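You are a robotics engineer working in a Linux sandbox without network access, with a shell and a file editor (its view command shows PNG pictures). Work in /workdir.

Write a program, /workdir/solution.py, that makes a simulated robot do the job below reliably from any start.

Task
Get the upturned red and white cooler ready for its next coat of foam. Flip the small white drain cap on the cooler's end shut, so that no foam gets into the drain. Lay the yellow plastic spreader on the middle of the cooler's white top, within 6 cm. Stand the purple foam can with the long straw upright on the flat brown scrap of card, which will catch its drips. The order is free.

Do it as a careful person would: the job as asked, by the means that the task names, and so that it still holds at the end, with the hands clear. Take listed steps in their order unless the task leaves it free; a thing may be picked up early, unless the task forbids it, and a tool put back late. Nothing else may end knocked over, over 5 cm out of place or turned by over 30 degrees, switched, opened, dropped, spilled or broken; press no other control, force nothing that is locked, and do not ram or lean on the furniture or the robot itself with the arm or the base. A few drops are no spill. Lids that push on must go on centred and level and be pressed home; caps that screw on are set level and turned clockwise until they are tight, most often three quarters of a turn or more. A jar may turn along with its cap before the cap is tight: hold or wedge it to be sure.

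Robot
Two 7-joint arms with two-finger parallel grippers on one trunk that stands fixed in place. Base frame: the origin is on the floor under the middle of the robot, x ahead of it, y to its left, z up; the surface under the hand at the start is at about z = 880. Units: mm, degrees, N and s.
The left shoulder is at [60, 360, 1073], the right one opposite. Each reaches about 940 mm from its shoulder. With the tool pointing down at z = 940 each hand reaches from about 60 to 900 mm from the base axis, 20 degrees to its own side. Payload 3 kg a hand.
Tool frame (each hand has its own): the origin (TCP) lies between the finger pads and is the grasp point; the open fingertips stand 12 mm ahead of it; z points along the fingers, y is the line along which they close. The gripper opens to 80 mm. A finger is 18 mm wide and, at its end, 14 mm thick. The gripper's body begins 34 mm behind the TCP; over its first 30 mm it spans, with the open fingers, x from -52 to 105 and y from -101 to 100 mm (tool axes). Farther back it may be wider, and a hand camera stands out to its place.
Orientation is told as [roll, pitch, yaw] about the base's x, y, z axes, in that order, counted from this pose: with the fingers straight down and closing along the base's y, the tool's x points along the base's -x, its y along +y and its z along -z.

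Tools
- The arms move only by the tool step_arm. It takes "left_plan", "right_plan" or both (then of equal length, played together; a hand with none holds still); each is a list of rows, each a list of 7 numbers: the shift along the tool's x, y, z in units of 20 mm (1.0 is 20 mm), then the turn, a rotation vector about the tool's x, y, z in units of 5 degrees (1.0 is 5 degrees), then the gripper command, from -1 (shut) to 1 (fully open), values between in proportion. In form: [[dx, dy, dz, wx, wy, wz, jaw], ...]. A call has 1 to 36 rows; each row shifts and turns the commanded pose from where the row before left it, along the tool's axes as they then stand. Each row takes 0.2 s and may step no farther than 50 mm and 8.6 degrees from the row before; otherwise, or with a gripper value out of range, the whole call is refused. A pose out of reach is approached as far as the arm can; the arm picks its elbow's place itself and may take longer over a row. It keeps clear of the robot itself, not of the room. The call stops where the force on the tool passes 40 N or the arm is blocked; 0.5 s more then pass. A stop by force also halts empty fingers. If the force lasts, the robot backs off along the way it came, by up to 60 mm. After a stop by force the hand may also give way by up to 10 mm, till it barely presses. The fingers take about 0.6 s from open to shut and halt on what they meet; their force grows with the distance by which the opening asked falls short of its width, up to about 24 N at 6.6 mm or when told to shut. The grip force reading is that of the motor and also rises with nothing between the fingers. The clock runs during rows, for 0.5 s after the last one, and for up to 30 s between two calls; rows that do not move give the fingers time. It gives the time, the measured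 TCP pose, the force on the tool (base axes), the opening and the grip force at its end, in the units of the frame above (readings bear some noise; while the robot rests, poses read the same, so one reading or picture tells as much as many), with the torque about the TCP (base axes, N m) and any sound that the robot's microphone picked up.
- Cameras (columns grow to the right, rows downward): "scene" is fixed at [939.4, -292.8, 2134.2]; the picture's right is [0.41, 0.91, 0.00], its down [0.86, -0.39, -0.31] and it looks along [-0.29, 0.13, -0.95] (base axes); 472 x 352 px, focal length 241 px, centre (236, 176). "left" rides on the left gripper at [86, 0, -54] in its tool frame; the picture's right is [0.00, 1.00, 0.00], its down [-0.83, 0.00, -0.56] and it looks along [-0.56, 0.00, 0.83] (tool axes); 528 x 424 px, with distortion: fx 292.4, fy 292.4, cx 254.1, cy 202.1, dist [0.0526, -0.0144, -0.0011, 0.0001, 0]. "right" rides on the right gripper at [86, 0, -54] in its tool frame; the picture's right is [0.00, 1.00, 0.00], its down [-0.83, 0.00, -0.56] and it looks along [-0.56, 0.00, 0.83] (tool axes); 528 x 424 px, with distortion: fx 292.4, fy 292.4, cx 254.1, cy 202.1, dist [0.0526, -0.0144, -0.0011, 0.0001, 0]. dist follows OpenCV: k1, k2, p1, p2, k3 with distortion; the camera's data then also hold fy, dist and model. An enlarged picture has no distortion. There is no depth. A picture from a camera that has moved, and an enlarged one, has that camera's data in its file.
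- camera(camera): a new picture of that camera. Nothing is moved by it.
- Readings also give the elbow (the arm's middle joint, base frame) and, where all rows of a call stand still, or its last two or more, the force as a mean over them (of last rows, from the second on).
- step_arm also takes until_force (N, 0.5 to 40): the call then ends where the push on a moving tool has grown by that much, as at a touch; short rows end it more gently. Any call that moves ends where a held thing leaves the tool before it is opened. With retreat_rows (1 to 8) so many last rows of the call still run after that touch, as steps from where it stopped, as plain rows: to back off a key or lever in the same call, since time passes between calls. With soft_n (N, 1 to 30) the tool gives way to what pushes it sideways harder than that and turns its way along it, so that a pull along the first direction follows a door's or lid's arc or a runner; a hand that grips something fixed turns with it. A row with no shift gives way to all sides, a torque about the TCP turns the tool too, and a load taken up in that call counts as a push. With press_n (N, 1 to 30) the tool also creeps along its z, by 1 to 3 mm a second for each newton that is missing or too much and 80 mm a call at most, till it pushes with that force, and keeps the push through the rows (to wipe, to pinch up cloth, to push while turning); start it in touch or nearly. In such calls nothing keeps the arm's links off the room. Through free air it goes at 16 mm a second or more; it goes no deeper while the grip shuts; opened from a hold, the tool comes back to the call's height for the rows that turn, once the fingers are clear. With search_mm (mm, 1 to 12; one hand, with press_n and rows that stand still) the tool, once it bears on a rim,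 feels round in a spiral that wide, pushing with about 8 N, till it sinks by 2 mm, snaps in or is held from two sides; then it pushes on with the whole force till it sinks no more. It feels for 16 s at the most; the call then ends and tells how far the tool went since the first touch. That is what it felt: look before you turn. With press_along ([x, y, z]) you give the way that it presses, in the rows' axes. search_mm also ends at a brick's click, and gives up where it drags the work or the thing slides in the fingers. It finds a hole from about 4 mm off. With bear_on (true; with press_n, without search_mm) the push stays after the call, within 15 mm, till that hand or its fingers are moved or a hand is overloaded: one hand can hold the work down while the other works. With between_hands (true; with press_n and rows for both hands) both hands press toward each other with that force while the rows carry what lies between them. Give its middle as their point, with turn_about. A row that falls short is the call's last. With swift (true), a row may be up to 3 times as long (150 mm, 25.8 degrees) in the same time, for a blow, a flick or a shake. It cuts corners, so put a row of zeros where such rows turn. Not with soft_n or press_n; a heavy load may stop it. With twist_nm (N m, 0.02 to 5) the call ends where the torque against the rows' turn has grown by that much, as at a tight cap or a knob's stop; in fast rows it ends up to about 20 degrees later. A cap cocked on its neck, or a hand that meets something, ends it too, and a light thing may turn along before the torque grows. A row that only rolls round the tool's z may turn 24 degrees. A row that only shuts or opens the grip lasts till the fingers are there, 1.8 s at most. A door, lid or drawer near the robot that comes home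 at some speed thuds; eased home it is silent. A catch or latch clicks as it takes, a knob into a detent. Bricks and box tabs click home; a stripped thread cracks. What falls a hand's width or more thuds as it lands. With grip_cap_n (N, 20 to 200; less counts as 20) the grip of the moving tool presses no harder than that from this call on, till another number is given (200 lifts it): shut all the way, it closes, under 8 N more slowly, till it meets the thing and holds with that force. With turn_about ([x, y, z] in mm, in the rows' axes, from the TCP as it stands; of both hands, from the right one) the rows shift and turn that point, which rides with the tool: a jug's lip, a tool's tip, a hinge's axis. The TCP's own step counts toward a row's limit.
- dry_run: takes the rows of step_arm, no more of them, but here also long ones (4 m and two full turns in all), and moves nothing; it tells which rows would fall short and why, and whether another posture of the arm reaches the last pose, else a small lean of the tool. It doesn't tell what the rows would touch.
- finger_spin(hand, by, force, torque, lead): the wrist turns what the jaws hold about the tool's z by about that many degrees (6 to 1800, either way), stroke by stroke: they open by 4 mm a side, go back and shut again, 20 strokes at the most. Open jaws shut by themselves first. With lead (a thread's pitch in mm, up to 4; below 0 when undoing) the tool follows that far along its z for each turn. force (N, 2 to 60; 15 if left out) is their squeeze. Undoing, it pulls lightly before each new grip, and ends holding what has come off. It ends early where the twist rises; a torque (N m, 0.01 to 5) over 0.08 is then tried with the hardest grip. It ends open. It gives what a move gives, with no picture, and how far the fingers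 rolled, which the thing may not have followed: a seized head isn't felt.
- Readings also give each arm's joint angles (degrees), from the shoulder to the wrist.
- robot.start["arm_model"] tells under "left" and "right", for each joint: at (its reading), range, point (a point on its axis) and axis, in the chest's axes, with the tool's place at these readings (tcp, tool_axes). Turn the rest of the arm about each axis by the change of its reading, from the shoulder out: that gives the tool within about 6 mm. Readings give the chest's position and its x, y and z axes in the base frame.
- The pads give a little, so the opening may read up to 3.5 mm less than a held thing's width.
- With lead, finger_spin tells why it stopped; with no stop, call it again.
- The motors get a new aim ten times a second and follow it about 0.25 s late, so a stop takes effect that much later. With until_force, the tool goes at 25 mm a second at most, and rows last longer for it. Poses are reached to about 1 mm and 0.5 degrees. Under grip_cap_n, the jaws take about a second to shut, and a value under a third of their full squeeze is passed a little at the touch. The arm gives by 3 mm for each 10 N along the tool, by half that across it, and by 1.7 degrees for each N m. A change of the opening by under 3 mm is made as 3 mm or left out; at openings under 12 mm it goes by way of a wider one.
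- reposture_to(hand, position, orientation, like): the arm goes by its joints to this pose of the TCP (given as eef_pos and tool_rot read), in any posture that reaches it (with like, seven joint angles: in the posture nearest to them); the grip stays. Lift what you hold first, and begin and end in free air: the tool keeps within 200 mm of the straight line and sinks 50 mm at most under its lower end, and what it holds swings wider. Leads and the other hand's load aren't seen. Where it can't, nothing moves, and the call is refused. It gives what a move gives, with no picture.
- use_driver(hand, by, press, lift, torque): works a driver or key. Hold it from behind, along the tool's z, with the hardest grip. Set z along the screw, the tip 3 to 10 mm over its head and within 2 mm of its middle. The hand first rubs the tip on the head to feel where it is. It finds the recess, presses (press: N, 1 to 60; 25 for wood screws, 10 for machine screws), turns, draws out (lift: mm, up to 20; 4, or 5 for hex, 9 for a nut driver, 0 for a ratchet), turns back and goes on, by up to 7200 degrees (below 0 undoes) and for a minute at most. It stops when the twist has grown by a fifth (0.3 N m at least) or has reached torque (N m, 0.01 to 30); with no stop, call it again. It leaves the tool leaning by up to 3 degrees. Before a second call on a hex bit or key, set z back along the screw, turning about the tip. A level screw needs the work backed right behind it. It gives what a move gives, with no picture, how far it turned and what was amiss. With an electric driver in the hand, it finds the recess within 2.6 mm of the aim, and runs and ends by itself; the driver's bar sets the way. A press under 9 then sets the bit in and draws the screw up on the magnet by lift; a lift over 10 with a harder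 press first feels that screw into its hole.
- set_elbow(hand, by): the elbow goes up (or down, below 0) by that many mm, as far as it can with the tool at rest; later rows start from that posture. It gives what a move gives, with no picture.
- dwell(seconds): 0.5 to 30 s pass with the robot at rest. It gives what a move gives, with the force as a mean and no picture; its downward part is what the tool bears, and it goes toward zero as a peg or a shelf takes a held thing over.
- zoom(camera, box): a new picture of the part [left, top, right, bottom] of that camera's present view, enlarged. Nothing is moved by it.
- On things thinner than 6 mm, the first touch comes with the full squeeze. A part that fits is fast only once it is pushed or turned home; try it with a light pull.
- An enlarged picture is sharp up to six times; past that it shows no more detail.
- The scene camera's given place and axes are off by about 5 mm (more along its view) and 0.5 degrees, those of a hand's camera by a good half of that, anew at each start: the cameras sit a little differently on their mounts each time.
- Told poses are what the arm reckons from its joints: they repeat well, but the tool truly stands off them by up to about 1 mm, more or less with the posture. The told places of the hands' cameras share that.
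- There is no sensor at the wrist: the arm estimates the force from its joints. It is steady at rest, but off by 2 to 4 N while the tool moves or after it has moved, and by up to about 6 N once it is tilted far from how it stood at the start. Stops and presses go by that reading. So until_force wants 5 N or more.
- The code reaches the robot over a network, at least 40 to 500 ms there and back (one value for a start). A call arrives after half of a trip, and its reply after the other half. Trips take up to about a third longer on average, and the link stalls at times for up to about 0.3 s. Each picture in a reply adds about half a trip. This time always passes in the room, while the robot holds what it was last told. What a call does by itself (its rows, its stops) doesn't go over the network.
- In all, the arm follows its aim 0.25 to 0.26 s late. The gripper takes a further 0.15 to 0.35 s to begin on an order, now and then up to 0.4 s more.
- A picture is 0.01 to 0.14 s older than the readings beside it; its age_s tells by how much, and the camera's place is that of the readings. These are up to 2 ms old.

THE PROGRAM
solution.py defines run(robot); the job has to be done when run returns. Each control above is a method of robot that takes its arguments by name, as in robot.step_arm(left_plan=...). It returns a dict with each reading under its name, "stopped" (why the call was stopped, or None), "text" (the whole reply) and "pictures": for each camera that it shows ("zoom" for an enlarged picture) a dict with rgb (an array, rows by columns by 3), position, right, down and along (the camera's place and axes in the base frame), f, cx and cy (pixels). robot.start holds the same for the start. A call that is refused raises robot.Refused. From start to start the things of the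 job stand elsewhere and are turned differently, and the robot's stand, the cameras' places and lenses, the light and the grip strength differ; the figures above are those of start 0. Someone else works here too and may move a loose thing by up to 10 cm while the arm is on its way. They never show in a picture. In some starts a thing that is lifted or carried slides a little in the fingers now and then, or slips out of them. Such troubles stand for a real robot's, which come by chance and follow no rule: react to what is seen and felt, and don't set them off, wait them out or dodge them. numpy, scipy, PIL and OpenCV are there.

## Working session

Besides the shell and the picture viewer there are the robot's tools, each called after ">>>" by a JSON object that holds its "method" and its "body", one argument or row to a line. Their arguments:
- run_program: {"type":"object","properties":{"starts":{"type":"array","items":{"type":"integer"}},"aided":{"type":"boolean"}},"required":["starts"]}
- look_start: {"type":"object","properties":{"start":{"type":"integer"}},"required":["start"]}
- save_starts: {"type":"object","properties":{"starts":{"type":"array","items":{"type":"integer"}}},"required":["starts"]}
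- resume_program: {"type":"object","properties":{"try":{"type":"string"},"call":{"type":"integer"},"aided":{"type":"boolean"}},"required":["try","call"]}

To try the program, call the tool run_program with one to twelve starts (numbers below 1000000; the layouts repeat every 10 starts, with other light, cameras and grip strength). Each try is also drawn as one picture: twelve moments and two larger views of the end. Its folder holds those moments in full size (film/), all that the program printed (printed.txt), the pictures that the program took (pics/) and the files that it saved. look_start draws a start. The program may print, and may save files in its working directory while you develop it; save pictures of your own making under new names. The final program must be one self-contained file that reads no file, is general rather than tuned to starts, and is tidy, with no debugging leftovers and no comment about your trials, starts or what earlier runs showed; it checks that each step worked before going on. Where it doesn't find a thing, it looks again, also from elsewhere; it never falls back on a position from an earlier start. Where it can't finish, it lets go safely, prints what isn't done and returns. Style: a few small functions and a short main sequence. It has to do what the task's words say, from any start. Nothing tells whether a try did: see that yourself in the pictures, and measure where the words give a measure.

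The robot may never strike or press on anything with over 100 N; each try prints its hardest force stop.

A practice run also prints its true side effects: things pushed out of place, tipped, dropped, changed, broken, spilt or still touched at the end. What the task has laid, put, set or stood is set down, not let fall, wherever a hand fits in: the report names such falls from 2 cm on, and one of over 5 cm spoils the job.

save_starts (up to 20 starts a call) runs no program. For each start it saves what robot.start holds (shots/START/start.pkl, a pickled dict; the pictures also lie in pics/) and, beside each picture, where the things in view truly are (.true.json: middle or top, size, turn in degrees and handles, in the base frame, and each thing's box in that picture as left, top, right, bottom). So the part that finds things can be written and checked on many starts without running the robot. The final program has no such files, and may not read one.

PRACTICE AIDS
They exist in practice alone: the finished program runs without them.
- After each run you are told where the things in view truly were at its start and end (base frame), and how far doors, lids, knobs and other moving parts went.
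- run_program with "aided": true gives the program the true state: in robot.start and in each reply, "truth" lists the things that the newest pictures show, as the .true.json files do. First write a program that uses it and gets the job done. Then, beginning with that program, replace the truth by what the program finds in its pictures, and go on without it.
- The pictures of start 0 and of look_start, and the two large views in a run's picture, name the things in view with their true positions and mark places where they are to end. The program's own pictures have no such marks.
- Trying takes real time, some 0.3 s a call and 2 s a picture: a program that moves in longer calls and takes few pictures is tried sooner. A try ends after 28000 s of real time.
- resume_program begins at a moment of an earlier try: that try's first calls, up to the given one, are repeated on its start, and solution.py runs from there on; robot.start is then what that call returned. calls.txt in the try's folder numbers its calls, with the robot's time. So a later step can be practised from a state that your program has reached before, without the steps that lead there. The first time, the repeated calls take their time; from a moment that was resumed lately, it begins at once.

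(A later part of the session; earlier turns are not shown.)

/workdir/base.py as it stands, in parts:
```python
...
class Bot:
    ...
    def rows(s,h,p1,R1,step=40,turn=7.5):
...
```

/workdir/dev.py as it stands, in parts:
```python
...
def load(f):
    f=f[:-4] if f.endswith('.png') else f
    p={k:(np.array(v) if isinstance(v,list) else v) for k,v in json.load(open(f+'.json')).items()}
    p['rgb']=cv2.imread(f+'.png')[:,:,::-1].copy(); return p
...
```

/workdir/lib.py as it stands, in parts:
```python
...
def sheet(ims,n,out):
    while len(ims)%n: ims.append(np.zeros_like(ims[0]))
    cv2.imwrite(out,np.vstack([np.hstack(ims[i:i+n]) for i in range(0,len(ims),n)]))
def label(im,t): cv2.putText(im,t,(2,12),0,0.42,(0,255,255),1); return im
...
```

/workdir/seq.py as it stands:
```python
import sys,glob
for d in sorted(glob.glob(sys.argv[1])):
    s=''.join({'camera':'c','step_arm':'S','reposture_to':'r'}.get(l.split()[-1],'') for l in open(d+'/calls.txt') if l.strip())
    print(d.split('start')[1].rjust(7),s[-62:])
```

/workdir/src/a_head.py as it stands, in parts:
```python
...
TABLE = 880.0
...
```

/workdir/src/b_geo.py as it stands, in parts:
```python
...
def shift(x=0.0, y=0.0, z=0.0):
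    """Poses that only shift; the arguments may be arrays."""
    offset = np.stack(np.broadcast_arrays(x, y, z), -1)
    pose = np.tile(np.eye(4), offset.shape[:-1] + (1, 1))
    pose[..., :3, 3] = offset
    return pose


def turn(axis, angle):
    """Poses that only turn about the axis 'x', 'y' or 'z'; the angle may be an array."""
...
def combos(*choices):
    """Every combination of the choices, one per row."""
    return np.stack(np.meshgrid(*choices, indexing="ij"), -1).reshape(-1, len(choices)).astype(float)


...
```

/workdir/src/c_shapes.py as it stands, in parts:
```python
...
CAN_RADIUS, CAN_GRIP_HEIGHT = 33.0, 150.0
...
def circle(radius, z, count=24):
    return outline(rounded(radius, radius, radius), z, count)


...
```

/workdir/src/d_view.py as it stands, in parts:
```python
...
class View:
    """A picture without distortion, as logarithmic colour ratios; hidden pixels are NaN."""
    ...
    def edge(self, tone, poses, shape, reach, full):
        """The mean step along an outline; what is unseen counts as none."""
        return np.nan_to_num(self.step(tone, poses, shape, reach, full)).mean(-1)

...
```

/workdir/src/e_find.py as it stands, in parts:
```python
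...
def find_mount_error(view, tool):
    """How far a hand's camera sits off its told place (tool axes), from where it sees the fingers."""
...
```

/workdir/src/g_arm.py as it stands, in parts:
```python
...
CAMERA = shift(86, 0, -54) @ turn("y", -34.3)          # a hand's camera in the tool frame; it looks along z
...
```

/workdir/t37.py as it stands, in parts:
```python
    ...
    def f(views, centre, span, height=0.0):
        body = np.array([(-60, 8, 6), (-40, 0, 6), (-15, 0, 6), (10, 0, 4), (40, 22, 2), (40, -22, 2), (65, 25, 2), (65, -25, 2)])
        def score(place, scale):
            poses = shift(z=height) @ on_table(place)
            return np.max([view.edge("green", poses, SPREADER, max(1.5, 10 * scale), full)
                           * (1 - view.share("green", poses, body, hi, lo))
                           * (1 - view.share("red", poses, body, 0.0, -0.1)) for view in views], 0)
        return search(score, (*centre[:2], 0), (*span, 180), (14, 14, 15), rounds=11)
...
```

View /workdir/runs/026_start7213/film.png

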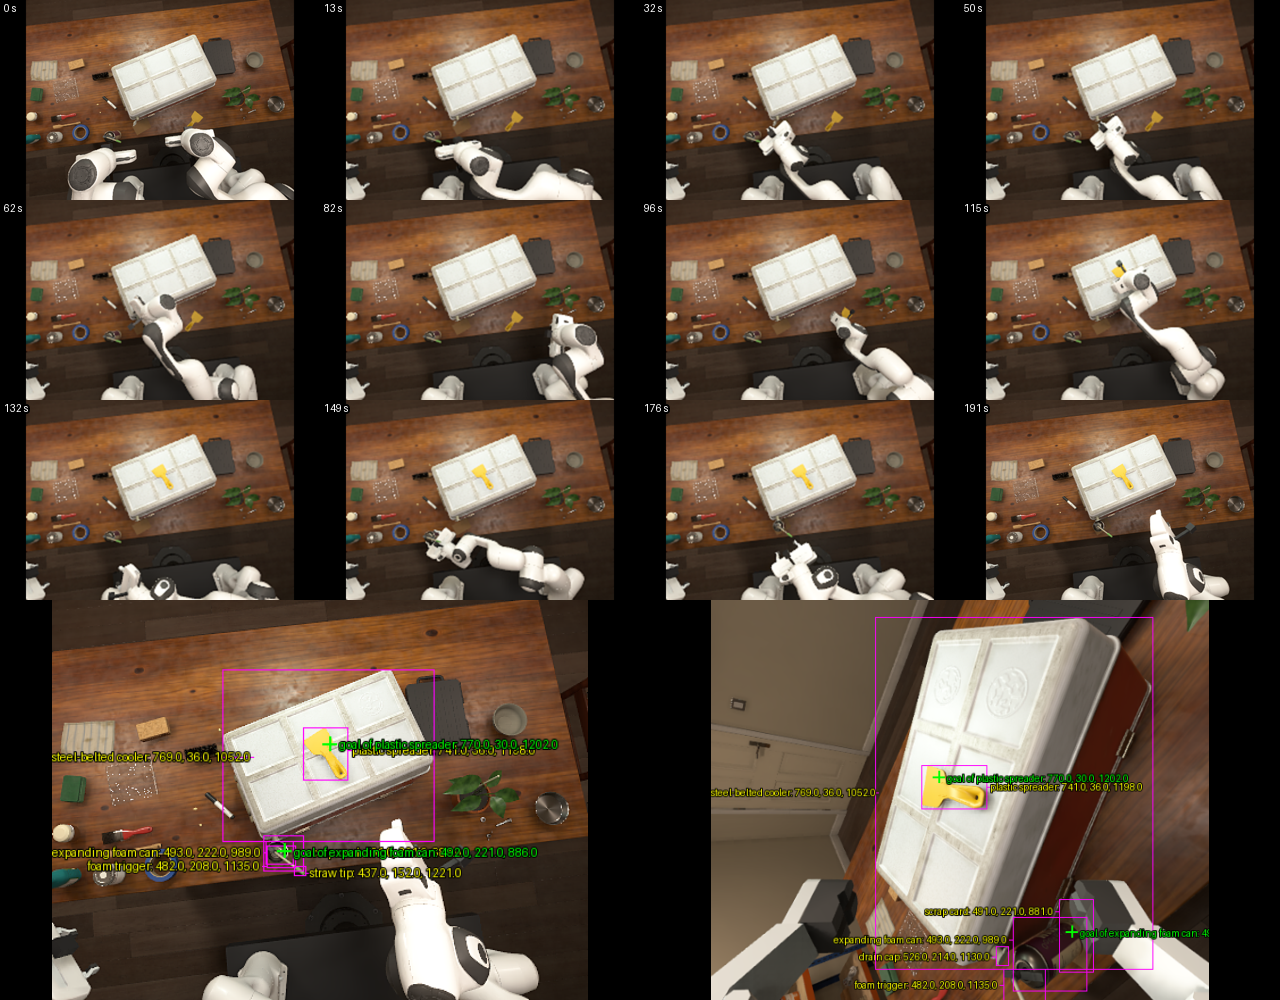

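>>> {"method": "run_program", "body": {
  "starts": [98120,3341,700452,15563,264,88075,530186,9497,41208,626319,1722,83536]
}}

```text
start 98120: the program ran to its end; ended at 178 s after 96 calls; force stops 0; side effects: none; picture: runs/027_start98120/film.png
truly, at the start (base frame, mm): drain cap middle [562.0, 84.0, 1132.0], turned to 132.0 degrees (shut 0.0, open 140.0); plastic spreader middle [521.0, -327.0, 884.0], turned 120.0 degrees; steel-belted cooler middle [819.0, -115.0, 1052.0], turned 106.0 degrees; expanding foam can middle [629.0, 290.0, 987.0], turned 8.0 degrees; scrap card middle [530.0, 237.0, 881.0], turned -81.0 degrees; straw tip middle [539.0, 278.0, 1218.0], slid to 0.0 (shut 0.0, open 8.0)
truly, at the end (base frame, mm): drain cap middle [576.0, 65.0, 1130.0], turned to -0.0 degrees (shut 0.0, open 140.0); plastic spreader middle [809.0, -118.0, 1198.0], turned -163.0 degrees; steel-belted cooler middle [819.0, -114.0, 1052.0], turned 106.0 degrees; expanding foam can middle [531.0, 235.0, 989.0], turned 6.0 degrees; scrap card middle [530.0, 237.0, 881.0], turned -81.0 degrees; straw tip middle [441.0, 226.0, 1221.0], slid to 0.0 (shut 0.0, open 8.0); lid middle [540.0, 670.0, 953.0], turned 90.0 degrees
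truly, parts that move: drain cap turns from 0 (shut) to 140 (open) degrees: 132 at the start, -0 to 132 on the way, -0 at the end; straw tip slides from 0 (shut) to 8 (open) mm: 0 at the start, 0 to 0 on the way, 0 at the end; foam trigger slides from 0 (shut) to 4 (open) mm: -0 at the start, -0 to -0 on the way, -0 at the end; cleaner spray bottle trigger turns from 0 (shut) to 20 (open) degrees: -0 at the start, -0 to -0 on the way, -0 at the end; drain end carrying handle turns from 0 (shut) to 168 (open) degrees: -0 at the start, -0 to -0 on the way, -0 at the end; cooler lid turns from 0 (shut) to 100 (open) degrees: -0 at the start, -0 to -0 on the way, -0 at the end
All done.

start 3341: the program ran to its end; ended at 237 s after 111 calls; force stops 0; side effects: none; picture: runs/027_start3341/film.png
truly, at the start (base frame, mm): drain cap middle [462.0, 84.0, 1132.0], turned to 132.0 degrees (shut 0.0, open 140.0); plastic spreader middle [431.0, -86.0, 884.0], turned 96.0 degrees; steel-belted cooler middle [719.0, -115.0, 1052.0], turned 106.0 degrees; expanding foam can middle [415.0, 300.0, 987.0], turned -91.0 degrees; scrap card middle [516.0, 319.0, 881.0], turned 89.0 degrees; straw tip middle [417.0, 390.0, 1218.0], slid to 0.0 (shut 0.0, open 8.0); foam trigger middle [415.0, 318.0, 1133.0], slid to -0.0 (shut 0.0, open 4.0)
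truly, at the end (base frame, mm): drain cap middle [476.0, 64.0, 1130.0], turned to -0.0 degrees (shut 0.0, open 140.0); plastic spreader middle [706.0, -117.0, 1198.0], turned -21.0 degrees; steel-belted cooler middle [719.0, -114.0, 1052.0], turned 106.0 degrees; expanding foam can middle [517.0, 318.0, 989.0], turned -97.0 degrees; scrap card middle [516.0, 319.0, 881.0], turned 89.0 degrees; straw tip middle [529.0, 407.0, 1221.0], slid to 0.0 (shut 0.0, open 8.0); foam trigger middle [520.0, 336.0, 1135.0], slid to -0.0 (shut 0.0, open 4.0); lid middle [440.0, 670.0, 953.0], turned 90.0 degrees
truly, parts that move: drain cap turns from 0 (shut) to 140 (open) degrees: 132 at the start, -0 to 132 on the way, -0 at the end; straw tip slides from 0 (shut) to 8 (open) mm: 0 at the start, 0 to 0 on the way, 0 at the end; foam trigger slides from 0 (shut) to 4 (open) mm: -0 at the start, -0 to -0 on the way, -0 at the end; cleaner spray bottle trigger turns from 0 (shut) to 20 (open) degrees: -0 at the start, -0 to -0 on the way, -0 at the end; drain end carrying handle turns from 0 (shut) to 168 (open) degrees: -0 at the start, -0 to -0 on the way, -0 at the end; cooler lid turns from 0 (shut) to 100 (open) degrees: -0 at the start, -0 to -0 on the way, -0 at the end; plain end carrying handle turns from 0 (shut) to 168 (open) degrees: -0 at the start, -0 to -0 on the way, -0 at the end
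All done.

start 700452: the program ran to its end; ended at 178 s after 106 calls; force stops 0; side effects: none; picture: runs/027_start700452/film.png
truly, at the start (base frame, mm): drain cap middle [612.0, 34.0, 1132.0], turned to 132.0 degrees (shut 0.0, open 140.0); plastic spreader middle [610.0, -262.0, 884.0], turned 158.0 degrees; steel-belted cooler middle [869.0, -165.0, 1052.0], turned 106.0 degrees; expanding foam can middle [576.0, 295.0, 987.0], turned 160.0 degrees; scrap card middle [609.0, 161.0, 881.0], turned -81.0 degrees
truly, at the end (base frame, mm): drain cap middle [627.0, 15.0, 1130.0], turned to -0.0 degrees (shut 0.0, open 140.0); plastic spreader middle [854.0, -169.0, 1198.0], turned -170.0 degrees; steel-belted cooler middle [870.0, -164.0, 1052.0], turned 106.0 degrees; expanding foam can middle [609.0, 158.0, 989.0], turned 138.0 degrees; scrap card middle [614.0, 136.0, 881.0], turned -81.0 degrees; lid middle [590.0, 620.0, 953.0], turned 90.0 degrees; straw tip middle [677.0, 98.0, 1221.0], slid to 0.0 (shut 0.0, open 8.0); cleaner spray bottle middle [600.0, 770.0, 992.0], turned 110.0 degrees
truly, parts that move: drain cap turns from 0 (shut) to 140 (open) degrees: 132 at the start, -0 to 132 on the way, -0 at the end; foam trigger slides from 0 (shut) to 4 (open) mm: -0 at the start, -0 to -0 on the way, -0 at the end; straw tip slides from 0 (shut) to 8 (open) mm: 0 at the start, 0 to 0 on the way, 0 at the end; cleaner spray bottle trigger turns from 0 (shut) to 20 (open) degrees: -0 at the start, -0 to -0 on the way, -0 at the end; drain end carrying handle turns from 0 (shut) to 168 (open) degrees: -0 at the start, -0 to -0 on the way, -0 at the end; cooler lid turns from 0 (shut) to 100 (open) degrees: -0 at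 the start, -0 to -0 on the way, -0 at the end
All done.

start 15563: the program ran to its end; ended at 176 s after 96 calls; force stops 0; side effects: none; picture: runs/027_start15563/film.png
truly, at the start (base frame, mm): drain cap middle [512.0, 234.0, 1132.0], turned to 132.0 degrees (shut 0.0, open 140.0); plastic spreader middle [474.0, -145.0, 884.0], turned -46.0 degrees; steel-belted cooler middle [769.0, 35.0, 1052.0], turned 106.0 degrees; expanding foam can middle [451.0, 404.0, 987.0], turned 73.0 degrees; scrap card middle [491.0, 221.0, 881.0], turned -67.0 degrees; straw tip middle [425.0, 317.0, 1218.0], slid to 0.0 (shut 0.0, open 8.0); foam trigger middle [446.0, 387.0, 1133.0], slid to -0.0 (shut 0.0, open 4.0)
truly, at the end (base frame, mm): drain cap middle [526.0, 214.0, 1130.0], turned to -0.0 degrees (shut 0.0, open 140.0); plastic spreader middle [750.0, 32.0, 1198.0], turned 23.0 degrees; steel-belted cooler middle [769.0, 36.0, 1052.0], turned 106.0 degrees; expanding foam can middle [496.0, 222.0, 989.0], turned 66.0 degrees; scrap card middle [491.0, 221.0, 881.0], turned -67.0 degrees; straw tip middle [459.0, 139.0, 1221.0], slid to 0.0 (shut 0.0, open 8.0); foam trigger middle [489.0, 205.0, 1135.0], slid to -0.0 (shut 0.0, open 4.0)
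truly, parts that move: drain cap turns from 0 (shut) to 140 (open) degrees: 132 at the start, -0 to 132 on the way, -0 at the end; straw tip slides from 0 (shut) to 8 (open) mm: 0 at the start, 0 to 0 on the way, 0 at the end; foam trigger slides from 0 (shut) to 4 (open) mm: -0 at the start, -0 to -0 on the way, -0 at the end; drain end carrying handle turns from 0 (shut) to 168 (open) degrees: -0 at the start, -0 to -0 on the way, -0 at the end; cooler lid turns from 0 (shut) to 100 (open) degrees: -0 at the start, -0 to -0 on the way, -0 at the end; plain end carrying handle turns from 0 (shut) to 168 (open) degrees: -0 at the start, -0 to -0 on the way, -0 at the end; cooler latch turns from 0 (shut) to 90 (open) degrees: -0 at the start, -0 to -0 on the way, -0 at the end
All done.

start 264: the program ran to its end; ended at 179 s after 99 calls; force stops 0; side effects: none; picture: runs/027_start264/film.png
truly, at the start (base frame, mm): drain cap middle [512.0, 34.0, 1132.0], turned to 132.0 degrees (shut 0.0, open 140.0); plastic spreader middle [481.0, -207.0, 884.0], turned -92.0 degrees; steel-belted cooler middle [769.0, -165.0, 1052.0], turned 106.0 degrees; expanding foam can middle [523.0, 316.0, 987.0], turned -34.0 degrees; scrap card middle [544.0, 155.0, 881.0], turned 172.0 degrees; straw tip middle [448.0, 366.0, 1218.0], slid to 0.0 (shut 0.0, open 8.0); foam trigger middle [508.0, 326.0, 1133.0], slid to -0.0 (shut 0.0, open 4.0)
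truly, at the end (base frame, mm): drain cap middle [527.0, 16.0, 1130.0], turned to -0.0 degrees (shut 0.0, open 140.0); plastic spreader middle [751.0, -164.0, 1198.0], turned -7.0 degrees; steel-belted cooler middle [770.0, -164.0, 1052.0], turned 106.0 degrees; expanding foam can middle [545.0, 156.0, 989.0], turned -64.0 degrees; scrap card middle [544.0, 155.0, 881.0], turned 172.0 degrees; cleaner spray bottle trigger middle [510.0, 741.0, 1060.0], turned to -0.0 degrees (shut 0.0, open 20.0); lid middle [490.0, 620.0, 953.0], turned 90.0 degrees
truly, parts that move: drain cap turns from 0 (shut) to 140 (open) degrees: 132 at the start, -0 to 132 on the way, -0 at the end; straw tip slides from 0 (shut) to 8 (open) mm: 0 at the start, 0 to 0 on the way, 0 at the end; foam trigger slides from 0 (shut) to 4 (open) mm: -0 at the start, -0 to -0 on the way, -0 at the end; cleaner spray bottle trigger turns from 0 (shut) to 20 (open) degrees: -0 at the start, -0 to -0 on the way, -0 at the end; drain end carrying handle turns from 0 (shut) to 168 (open) degrees: -0 at the start, -0 to -0 on the way, -0 at the end; cooler lid turns from 0 (shut) to 100 (open) degrees: -0 at the start, -0 to -0 on the way, -0 at the end; cooler latch turns from 0 (shut) to 90 (open) degrees: -0 at the start, -0 to -0 on the way, -0 at the end
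All done.

start 88075: the program ran to its end; ended at 161 s after 88 calls; force stops 0; side effects: none; picture: runs/027_start88075/film.png
truly, at the start (base frame, mm): drain cap middle [362.0, 84.0, 1132.0], turned to 132.0 degrees (shut 0.0, open 140.0); plastic spreader middle [342.0, -131.0, 884.0], turned -53.0 degrees; steel-belted cooler middle [619.0, -115.0, 1052.0], turned 106.0 degrees; expanding foam can middle [384.0, 352.0, 987.0], turned 157.0 degrees; scrap card middle [383.0, 233.0, 881.0], turned 150.0 degrees; straw tip middle [467.0, 317.0, 1218.0], slid to 0.0 (shut 0.0, open 8.0); foam trigger middle [401.0, 345.0, 1133.0], slid to -0.0 (shut 0.0, open 4.0)
truly, at the end (base frame, mm): drain cap middle [376.0, 64.0, 1130.0], turned to -0.0 degrees (shut 0.0, open 140.0); plastic spreader middle [610.0, -118.0, 1198.0], turned -18.0 degrees; steel-belted cooler middle [619.0, -114.0, 1052.0], turned 106.0 degrees; expanding foam can middle [384.0, 231.0, 989.0], turned 131.0 degrees; scrap card middle [383.0, 233.0, 881.0], turned 150.0 degrees; lid middle [340.0, 670.0, 953.0], turned 90.0 degrees
truly, parts that move: drain cap turns from 0 (shut) to 140 (open) degrees: 132 at the start, -0 to 132 on the way, -0 at the end; straw tip slides from 0 (shut) to 8 (open) mm: 0 at the start, 0 to 0 on the way, -0 at the end; foam trigger slides from 0 (shut) to 4 (open) mm: -0 at the start, -0 to -0 on the way, -0 at the end; cleaner spray bottle trigger turns from 0 (shut) to 20 (open) degrees: -0 at the start, -0 to -0 on the way, -0 at the end; drain end carrying handle turns from 0 (shut) to 168 (open) degrees: -0 at the start, -0 to -0 on the way, -0 at the end; cooler lid turns from 0 (shut) to 100 (open) degrees: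 -0 at the start, -0 to -0 on the way, -0 at the end
All done.

start 530186: the program ran to its end; ended at 195 s after 112 calls; force stops 0; side effects: none; picture: runs/027_start530186/film.png
truly, at the start (base frame, mm): drain cap middle [412.0, 134.0, 1132.0], turned to 132.0 degrees (shut 0.0, open 140.0); plastic spreader middle [378.0, -237.0, 884.0], turned -37.0 degrees; steel-belted cooler middle [669.0, -65.0, 1052.0], turned 106.0 degrees; expanding foam can middle [388.0, 377.0, 987.0], turned -113.0 degrees; scrap card middle [384.0, 217.0, 881.0], turned 110.0 degrees; straw tip middle [424.0, 460.0, 1218.0], slid to 0.0 (shut 0.0, open 8.0); foam trigger middle [395.0, 394.0, 1133.0], slid to -0.0 (shut 0.0, open 4.0)
truly, at the end (base frame, mm): drain cap middle [426.0, 114.0, 1130.0], turned to -0.0 degrees (shut 0.0, open 140.0); plastic spreader middle [654.0, -67.0, 1198.0], turned 132.0 degrees; steel-belted cooler middle [669.0, -64.0, 1052.0], turned 106.0 degrees; expanding foam can middle [384.0, 215.0, 989.0], turned -132.0 degrees; scrap card middle [384.0, 217.0, 881.0], turned 110.0 degrees; straw tip middle [444.0, 283.0, 1221.0], slid to 0.0 (shut 0.0, open 8.0); lid middle [390.0, 720.0, 953.0], turned 90.0 degrees
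truly, parts that move: drain cap turns from 0 (shut) to 140 (open) degrees: 132 at the start, -0 to 132 on the way, -0 at the end; straw tip slides from 0 (shut) to 8 (open) mm: 0 at the start, 0 to 0 on the way, 0 at the end; foam trigger slides from 0 (shut) to 4 (open) mm: -0 at the start, -0 to -0 on the way, -0 at the end; cleaner spray bottle trigger turns from 0 (shut) to 20 (open) degrees: -0 at the start, -0 to -0 on the way, -0 at the end; drain end carrying handle turns from 0 (shut) to 168 (open) degrees: -0 at the start, -0 to -0 on the way, -0 at the end; cooler lid turns from 0 (shut) to 100 (open) degrees: -0 at the start, -0 to -0 on the way, -0 at the end
Trying to lay the spreader on the cooler: it is out of sight
All done.

start 9497: the program ran to its end; ended at 174 s after 107 calls; force stops 0; side effects: none; picture: runs/027_start9497/film.png
truly, at the start (base frame, mm): drain cap middle [462.0, 184.0, 1132.0], turned to 132.0 degrees (shut 0.0, open 140.0); plastic spreader middle [421.0, -152.0, 884.0], turned 68.0 degrees; steel-belted cooler middle [719.0, -15.0, 1052.0], turned 106.0 degrees; expanding foam can middle [447.0, 487.0, 987.0], turned 174.0 degrees; scrap card middle [413.0, 277.0, 881.0], turned -1.0 degrees; straw tip middle [537.0, 478.0, 1218.0], slid to 0.0 (shut 0.0, open 8.0); foam trigger middle [465.0, 485.0, 1133.0], slid to -0.0 (shut 0.0, open 4.0)
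truly, at the end (base frame, mm): drain cap middle [477.0, 165.0, 1130.0], turned to -0.0 degrees (shut 0.0, open 140.0); plastic spreader middle [706.0, -17.0, 1198.0], turned -143.0 degrees; steel-belted cooler middle [719.0, -14.0, 1052.0], turned 106.0 degrees; expanding foam can middle [414.0, 275.0, 989.0], turned 157.0 degrees; scrap card middle [413.0, 277.0, 881.0], turned -1.0 degrees; foam trigger middle [430.0, 268.0, 1135.0], slid to -0.0 (shut 0.0, open 4.0); straw tip middle [497.0, 239.0, 1221.0], slid to 0.0 (shut 0.0, open 8.0); cleaner spray bottle trigger middle [460.0, 891.0, 1060.0], turned to -0.0 degrees (shut 0.0, open 20.0); lid middle [440.0, 770.0, 953.0], turned 90.0 degrees
truly, parts that move: drain cap turns from 0 (shut) to 140 (open) degrees: 132 at the start, -0 to 132 on the way, -0 at the end; straw tip slides from 0 (shut) to 8 (open) mm: 0 at the start, 0 to 0 on the way, 0 at the end; foam trigger slides from 0 (shut) to 4 (open) mm: -0 at the start, -0 to -0 on the way, -0 at the end; cleaner spray bottle trigger turns from 0 (shut) to 20 (open) degrees: -0 at the start, -0 to -0 on the way, -0 at the end; drain end carrying handle turns from 0 (shut) to 168 (open) degrees: -0 at the start, -0 to -0 on the way, -0 at the end; cooler lid turns from 0 (shut) to 100 (open) degrees: -0 at the start, -0 to -0 on the way, -0 at the end; tool case clasp turns from 0 (shut) to 75 (open) degrees: 0 at the start, 0 to 0 on the way, 0 at the end
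All done.

start 41208: the program ran to its end; ended at 566 s after 162 calls; force stops 0; side effects: plastic spreader was let fall 3 cm into its place; picture: runs/027_start41208/film.png
truly, at the start (base frame, mm): drain cap middle [512.0, 34.0, 1132.0], turned to 132.0 degrees (shut 0.0, open 140.0); plastic spreader middle [483.0, -311.0, 884.0], turned 173.0 degrees; steel-belted cooler middle [769.0, -165.0, 1052.0], turned 106.0 degrees; expanding foam can middle [456.0, 194.0, 987.0], turned -174.0 degrees; scrap card middle [538.0, 295.0, 881.0], turned -175.0 degrees; straw tip middle [546.0, 203.0, 1218.0], slid to 0.0 (shut 0.0, open 8.0); foam trigger middle [474.0, 196.0, 1133.0], slid to -0.0 (shut 0.0, open 4.0)
truly, at the end (base frame, mm): drain cap middle [526.0, 14.0, 1130.0], turned to -0.0 degrees (shut 0.0, open 140.0); plastic spreader middle [722.0, -158.0, 1198.0], turned -16.0 degrees; steel-belted cooler middle [769.0, -164.0, 1052.0], turned 106.0 degrees; expanding foam can middle [542.0, 295.0, 989.0], turned -169.0 degrees; scrap card middle [538.0, 295.0, 881.0], turned -175.0 degrees; cleaner spray bottle trigger middle [510.0, 741.0, 1060.0], turned to -0.0 degrees (shut 0.0, open 20.0); cooler lid middle [767.0, -165.0, 895.0], turned to -0.0 degrees (shut 0.0, open 100.0)
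truly, parts that move: drain cap turns from 0 (shut) to 140 (open) degrees: 132 at the start, -0 to 132 on the way, -0 at the end; straw tip slides from 0 (shut) to 8 (open) mm: 0 at the start, 0 to 0 on the way, 0 at the end; foam trigger slides from 0 (shut) to 4 (open) mm: -0 at the start, -0 to -0 on the way, -0 at the end; cleaner spray bottle trigger turns from 0 (shut) to 20 (open) degrees: -0 at the start, -0 to -0 on the way, -0 at the end; drain end carrying handle turns from 0 (shut) to 168 (open) degrees: -0 at the start, -0 to -0 on the way, -0 at the end; cooler lid turns from 0 (shut) to 100 (open) degrees: -0 at the start, -0 to -0 on the way, -0 at the end; plain end carrying handle turns from 0 (shut) to 168 (open) degrees: -0 at the start, -0 to -0 on the way, -0 at the end
Trying to lay the spreader on the cooler: the right arm didn't get there (stopped in row 34 (right hand): the held thing left the tool; the commanded pose is now the measured one)
Trying to lay the spreader on the cooler: neither arm has room for it
Trying to lay the spreader on the cooler: neither arm has room for it
Trying to lay the spreader on the cooler: neither arm has room for it
Trying to lay the spreader on the cooler: neither arm has room for it
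Trying to lay the spreader on the cooler: neither arm has room for it
Trying to lay the spreader on the cooler: neither arm has room for it
Trying to lay the spreader on the cooler: neither arm has room for it
Trying to lay the spreader on the cooler: neither arm has room for it
Trying to lay the spreader on the cooler: neither arm has room for it
Trying to lay the spreader on the cooler: neither arm has room for it
Trying to lay the spreader on the cooler: neither arm has room for it
Trying to lay the spreader on the cooler: neither arm has room for it
Trying to lay the spreader on the cooler: neither arm has room for it
Trying to lay the spreader on the cooler: neither arm has room for it
Trying to lay the spreader on the cooler: neither arm has room for it
Trying to lay the spreader on the cooler: neither arm has room for it
Trying to lay the spreader on the cooler: neither arm has room for it
Trying to lay the spreader on the cooler: neither arm has room for it
Trying to lay the spreader on the cooler: neither arm has room for it
Not done: lay the spreader on the cooler

start 626319: the program ran to its end; ended at 180 s after 106 calls; force stops 0; side effects: none; picture: runs/027_start626319/film.png
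truly, at the start (base frame, mm): drain cap middle [462.0, 185.0, 1132.0], turned to 132.0 degrees (shut 0.0, open 140.0); plastic spreader middle [409.0, -159.0, 884.0], turned -107.0 degrees; steel-belted cooler middle [719.0, -14.0, 1052.0], turned 106.0 degrees; expanding foam can middle [492.0, 463.0, 987.0], turned 145.0 degrees; scrap card middle [434.0, 318.0, 881.0], turned -40.0 degrees; straw tip middle [566.0, 411.0, 1218.0], slid to 0.0 (shut 0.0, open 8.0); foam trigger middle [507.0, 453.0, 1133.0], slid to -0.0 (shut 0.0, open 4.0)
truly, at the end (base frame, mm): drain cap middle [477.0, 165.0, 1130.0], turned to -0.0 degrees (shut 0.0, open 140.0); plastic spreader middle [708.0, -15.0, 1198.0], turned 11.0 degrees; steel-belted cooler middle [720.0, -14.0, 1052.0], turned 106.0 degrees; expanding foam can middle [433.0, 320.0, 989.0], turned 140.0 degrees; scrap card middle [434.0, 318.0, 881.0], turned -40.0 degrees; foam trigger middle [447.0, 308.0, 1135.0], slid to -0.0 (shut 0.0, open 4.0)
truly, parts that move: drain cap turns from 0 (shut) to 140 (open) degrees: 132 at the start, -0 to 132 on the way, -0 at the end; straw tip slides from 0 (shut) to 8 (open) mm: 0 at the start, 0 to 0 on the way, 0 at the end; foam trigger slides from 0 (shut) to 4 (open) mm: -0 at the start, -0 to -0 on the way, -0 at the end; cleaner spray bottle trigger turns from 0 (shut) to 20 (open) degrees: -0 at the start, -0 to -0 on the way, -0 at the end; drain end carrying handle turns from 0 (shut) to 168 (open) degrees: -0 at the start, -0 to -0 on the way, -0 at the end; cooler lid turns from 0 (shut) to 100 (open) degrees: -0 at the start, -0 to -0 on the way, -0 at the end; cooler latch turns from 0 (shut) to 90 (open) degrees: -0 at the start, -0 to -0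 on the way, -0 at the end
All done.

start 1722: the program ran to its end; ended at 167 s after 101 calls; force stops 0; side effects: none; picture: runs/027_start1722/film.png
truly, at the start (base frame, mm): drain cap middle [612.0, 34.0, 1132.0], turned to 132.0 degrees (shut 0.0, open 140.0); plastic spreader middle [610.0, -262.0, 884.0], turned 158.0 degrees; steel-belted cooler middle [869.0, -165.0, 1052.0], turned 106.0 degrees; expanding foam can middle [576.0, 295.0, 987.0], turned 160.0 degrees; scrap card middle [609.0, 161.0, 881.0], turned -81.0 degrees; straw tip middle [661.0, 264.0, 1218.0], slid to 0.0 (shut 0.0, open 8.0)
truly, at the end (base frame, mm): drain cap middle [628.0, 16.0, 1130.0], turned to -0.0 degrees (shut 0.0, open 140.0); plastic spreader middle [854.0, -166.0, 1198.0], turned -168.0 degrees; steel-belted cooler middle [870.0, -163.0, 1052.0], turned 106.0 degrees; expanding foam can middle [614.0, 162.0, 989.0], turned 122.0 degrees; scrap card middle [609.0, 161.0, 881.0], turned -81.0 degrees; straw tip middle [662.0, 85.0, 1221.0], slid to 0.0 (shut 0.0, open 8.0); lid middle [590.0, 620.0, 953.0], turned 90.0 degrees; cleaner spray bottle middle [600.0, 770.0, 992.0], turned 110.0 degrees
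truly, parts that move: drain cap turns from 0 (shut) to 140 (open) degrees: 132 at the start, -0 to 132 on the way, -0 at the end; straw tip slides from 0 (shut) to 8 (open) mm: 0 at the start, 0 to 0 on the way, 0 at the end; foam trigger slides from 0 (shut) to 4 (open) mm: -0 at the start, -0 to -0 on the way, -0 at the end; cleaner spray bottle trigger turns from 0 (shut) to 20 (open) degrees: -0 at the start, -0 to -0 on the way, -0 at the end; drain end carrying handle turns from 0 (shut) to 168 (open) degrees: -0 at the start, -0 to -0 on the way, -0 at the end; cooler lid turns from 0 (shut) to 100 (open) degrees: -0 at the start, -0 to -0 on the way, -0 at the end
All done.

start 83536: the program ran to its end; ended at 246 s after 146 calls; force stops 0; side effects: none; picture: runs/027_start83536/film.png
truly, at the start (base frame, mm): drain cap middle [412.0, 135.0, 1132.0], turned to 132.0 degrees (shut 0.0, open 140.0); plastic spreader middle [378.0, -237.0, 884.0], turned -37.0 degrees; steel-belted cooler middle [669.0, -64.0, 1052.0], turned 106.0 degrees; expanding foam can middle [388.0, 377.0, 987.0], turned -113.0 degrees; scrap card middle [384.0, 217.0, 881.0], turned 110.0 degrees; straw tip middle [424.0, 460.0, 1218.0], slid to 0.0 (shut 0.0, open 8.0); foam trigger middle [395.0, 394.0, 1133.0], slid to -0.0 (shut 0.0, open 4.0)
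truly, at the end (base frame, mm): drain cap middle [426.0, 114.0, 1130.0], turned to -0.0 degrees (shut 0.0, open 140.0); plastic spreader middle [657.0, -70.0, 1198.0], turned -94.0 degrees; steel-belted cooler middle [669.0, -64.0, 1052.0], turned 106.0 degrees; expanding foam can middle [389.0, 218.0, 989.0], turned -135.0 degrees; scrap card middle [384.0, 217.0, 881.0], turned 109.0 degrees; straw tip middle [453.0, 282.0, 1221.0], slid to 0.0 (shut 0.0, open 8.0); foam trigger middle [402.0, 230.0, 1135.0], slid to -0.0 (shut 0.0, open 4.0); lid middle [390.0, 720.0, 953.0], turned 90.0 degrees
truly, parts that move: drain cap turns from 0 (shut) to 140 (open) degrees: 132 at the start, -0 to 132 on the way, -0 at the end; straw tip slides from 0 (shut) to 8 (open) mm: 0 at the start, 0 to 0 on the way, 0 at the end; foam trigger slides from 0 (shut) to 4 (open) mm: -0 at the start, -0 to -0 on the way, -0 at the end; cleaner spray bottle trigger turns from 0 (shut) to 20 (open) degrees: -0 at the start, -0 to -0 on the way, -0 at the end; drain end carrying handle turns from 0 (shut) to 168 (open) degrees: -0 at the start, -0 to -0 on the way, -0 at the end; cooler lid turns from 0 (shut) to 100 (open) degrees: -0 at the start, -0 to -0 on the way, -0 at the end; plain end carrying handle turns from 0 (shut) to 168 (open) degrees: -0 at the start, -0 to -0 on the way, -0 at the end
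Trying to lay the spreader on the cooler: the right arm didn't get there (stopped in row 6 (right hand): the held thing left the tool; the commanded pose is now the measured one)
Trying to lay the spreader on the cooler: the right arm didn't get there (stopped in row 5 (right hand): the held thing left the tool; the commanded pose is now the measured one)
All done.
```

```bash
cd /workdir
python seq.py 'runs/027_*'; cat > t40.py <<'E'
import glob,cv2,numpy as np
from lib import sheet,label
fs=sorted(glob.glob('runs/027_start700452/pics/*_right.png'))
print([f.split('/')[-1][:3] for f in fs])
sheet([label(cv2.resize(cv2.imread(f),(264,212)),f.split('/')[-1]) for f in fs[-14:-2]],6,'view/a.png')
E
python t40.py
```

```text
  15563 crrScScScSSSSSSSSSccrrccccrrccSccSccSSScScScScScScSSSSSrcccccc
   1722 ScScSSSSSSSSSccrrccccrrccSccSccSSScScScScScSSSSSSrrccccccccrcc
    264 ScScSSSSSSSSSccrrccccrrccSccSccSSScScScScScScSSSSSrccccccccrcc
   3341 rScScSSSSSSSSSccrrccccrrrrccSccSccSSScScScScSSSSSrrccccccccrcc
  41208 ccSccSSScSSSSSSScScScScScSSSSSrrrrccccccrrcccccccccccccccccccc
 530186 cScSSSSSSSSSccrrccccrrccSccSccSSScScScScScScSSSSSrrccccccccrcc
 626319 SSSSSSSccrrccccrrccSccSccSSScSSSSSSScScScScScSSSSSrccccccccrcc
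 700452 SSSSSSccrrccccrrccSccSccSSScScScScScSSSSSSScSSSSSrrccccccccrcc
  83536 ccccrrrrccSccSccSSScScScSSSSSSScScScScSSSSSrrccccccccrccccrrcc
  88075 ccrrScScSSSSSSSSSccrrccccrccSccSccSSScScScScSSSSSrrccccccccrcc
   9497 SSSSSSSSccrrccccrrccSccSccSSScSSSSSSScScScScScScScSSSSSrcccccc
  98120 rrrScScSSSSSSSSSccrrccccrrccSccSccSSScScScScSSSSSrrccccccccrcc
['000', '005', '009', '012', '028', '031', '032', '035', '040', '042', '050', '052', '066', '071', '073', '078', '081', '085', '090', '093', '095', '097', '099', '109', '119', '121', '123', '125', '129']
```

View /workdir/view/a.png

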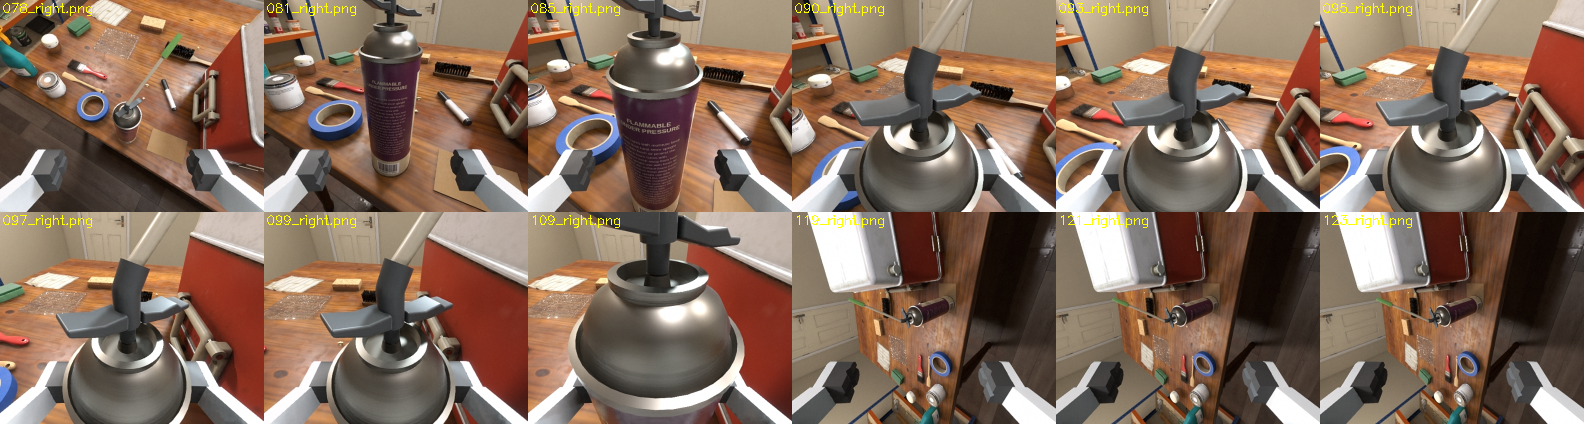

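```bash
cd /workdir; cat > t41.py <<'E'
from lib import *
import json,os
def loadpic(f):
    j=json.load(open(f[:-4]+'.json')); j=j.get('camera',j) if isinstance(j.get('camera'),dict) else j
    j=dict(j); j['rgb']=cv2.imread(f)[...,::-1].copy(); return j
def tool_of(p):
    T=np.eye(4); T[:3,:3]=np.c_[-np.array(p['down']),p['right'],p['along']]; T[:3,3]=p['position']; return T@np.linalg.inv(CAMERA)
D=[]
for d in sorted(glob.glob('runs/02[467]_*')):
    p0=loadpic(d+'/pics/000_right.png'); m=find_mount_error(View(p0),tool_of(p0))
    for f in sorted(glob.glob(d+'/pics/*_right.png')):
        p=loadpic(f); T=tool_of(p)
        if abs(T[2,2])<0.05 and 175<T[2,3]-TABLE<190: D.append(dict(run=d[5:],f=f,pic=p,tool=T,mount=T[:3,:3]@m,true=None))
for f in sorted(glob.glob("runs/*/exp.pkl")):
    d=f.split('/')[1]; st=pickle.load(open(f"runs/018_{d[4:]}/log.pkl","rb"))
    mount=[e for e in st if e['name']=='find_can' and len(e['views'])==1][-1]['views'][0][1]
    for tag,pose,w,pic,can in pickle.load(open(f,"rb")):
        D.append(dict(run=d,f=str(tag),pic=dict(pic),tool=pose,mount=mount,true=pose[2,3]-TABLE-150-(can[0]['centre'][2]-987)))
pickle.dump(D,open('held.pkl','wb')); print(len(D))
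E
cat > t42.py <<'E'
from lib import *
D=pickle.load(open('held.pkl','rb'))
rim, arc = circle(34.5, 189.5, 40), circle(CAN_RADIUS, 186, 40)[0]; arc = arc[arc[:, 0] > 20]
up=np.array((0,0,1))
slide, y, z = combos(np.arange(-5, 8), (-2, 0, 2), (2, 3.5, 5, 6.5, 8)).T
ims=[];rows=[]
for i,e in enumerate(D):
    v=View(e['pic'],e['mount']); poses=e['tool']@shift(-150-slide,y,z)@turn("y",90)
    a=v.edge("red",poses,(arc,up),1.5,0.25); b=-v.edge("red",poses,rim,1.5,0.2); c=-v.edge("light",poses,(arc,up),1.5,0.5)
    k=(a+b).argmax(); k2=(a+b+c).argmax()
    rows.append(((a+b).max()/2,(a+b+c).max()/3,i,e['run'],e['true']))
rows.sort()
sel=rows[:56]
print([ (round(float(r[0]),2),round(float(r[1]),2),r[4] and round(r[4])) for r in rows[:70]])
sheet([label(cv2.resize(np.asarray(D[r[2]]['pic']['rgb'],np.uint8)[...,::-1],(132,106)),f"{r[0]:.2f} {r[1]:.2f}") for r in sel],10,'view/a.png')
E
OMP_NUM_THREADS=1 python t41.py && OMP_NUM_THREADS=1 python t42.py
```

```text
194
[(0.06, 0.14, 37), (0.07, 0.17, 37), (0.09, 0.15, 55), (0.1, 0.15, 56), (0.1, 0.13, None), (0.11, 0.18, 29), (0.12, 0.22, None), (0.12, 0.22, 30), (0.12, 0.18, 31), (0.13, 0.17, 30), (0.13, 0.19, 19), (0.15, 0.16, 20), (0.15, 0.2, 21), (0.15, 0.17, 19), (0.15, 0.15, 18), (0.16, 0.15, 20), (0.18, 0.18, None), (0.18, 0.19, 19), (0.19, 0.25, 18), (0.2, 0.22, 18), (0.2, 0.24, None), (0.21, 0.29, None), (0.21, 0.25, None), (0.22, 0.22, None), (0.24, 0.19, 30), (0.25, 0.38, None), (0.27, 0.43, 18), (0.27, 0.4, 18), (0.3, 0.44, 18), (0.34, 0.46, 18), (0.36, 0.48, 18), (0.37, 0.5, 18), (0.38, 0.49, None), (0.38, 0.47, 22), (0.39, 0.51, None), (0.39, 0.51, None), (0.39, 0.5, None), (0.39, 0.43, 20), (0.39, 0.44, None), (0.4, 0.53, None), (0.4, 0.47, None), (0.41, 0.51, None), (0.41, 0.55, None), (0.41, 0.53, None), (0.41, 0.49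, None), (0.41, 0.55, None), (0.42, 0.51, 18), (0.42, 0.5, 0), (0.42, 0.5, None), (0.42, 0.51, None), (0.42, 0.5, None), (0.42, 0.52, None), (0.43, 0.51, None), (0.43, 0.5, None), (0.43, 0.49, None), (0.43, 0.5, None), (0.44, 0.49, None), (0.44, 0.54, None), (0.44, 0.5, None), (0.44, 0.51, None), (0.44, 0.48, 10), (0.44, 0.54, 0), (0.44, 0.53, None), (0.44, 0.53, None), (0.44, 0.53, None), (0.45, 0.55, None), (0.45, 0.53, 0), (0.45, 0.53, None), (0.45, 0.56, None), (0.45, 0.51, None)]
```

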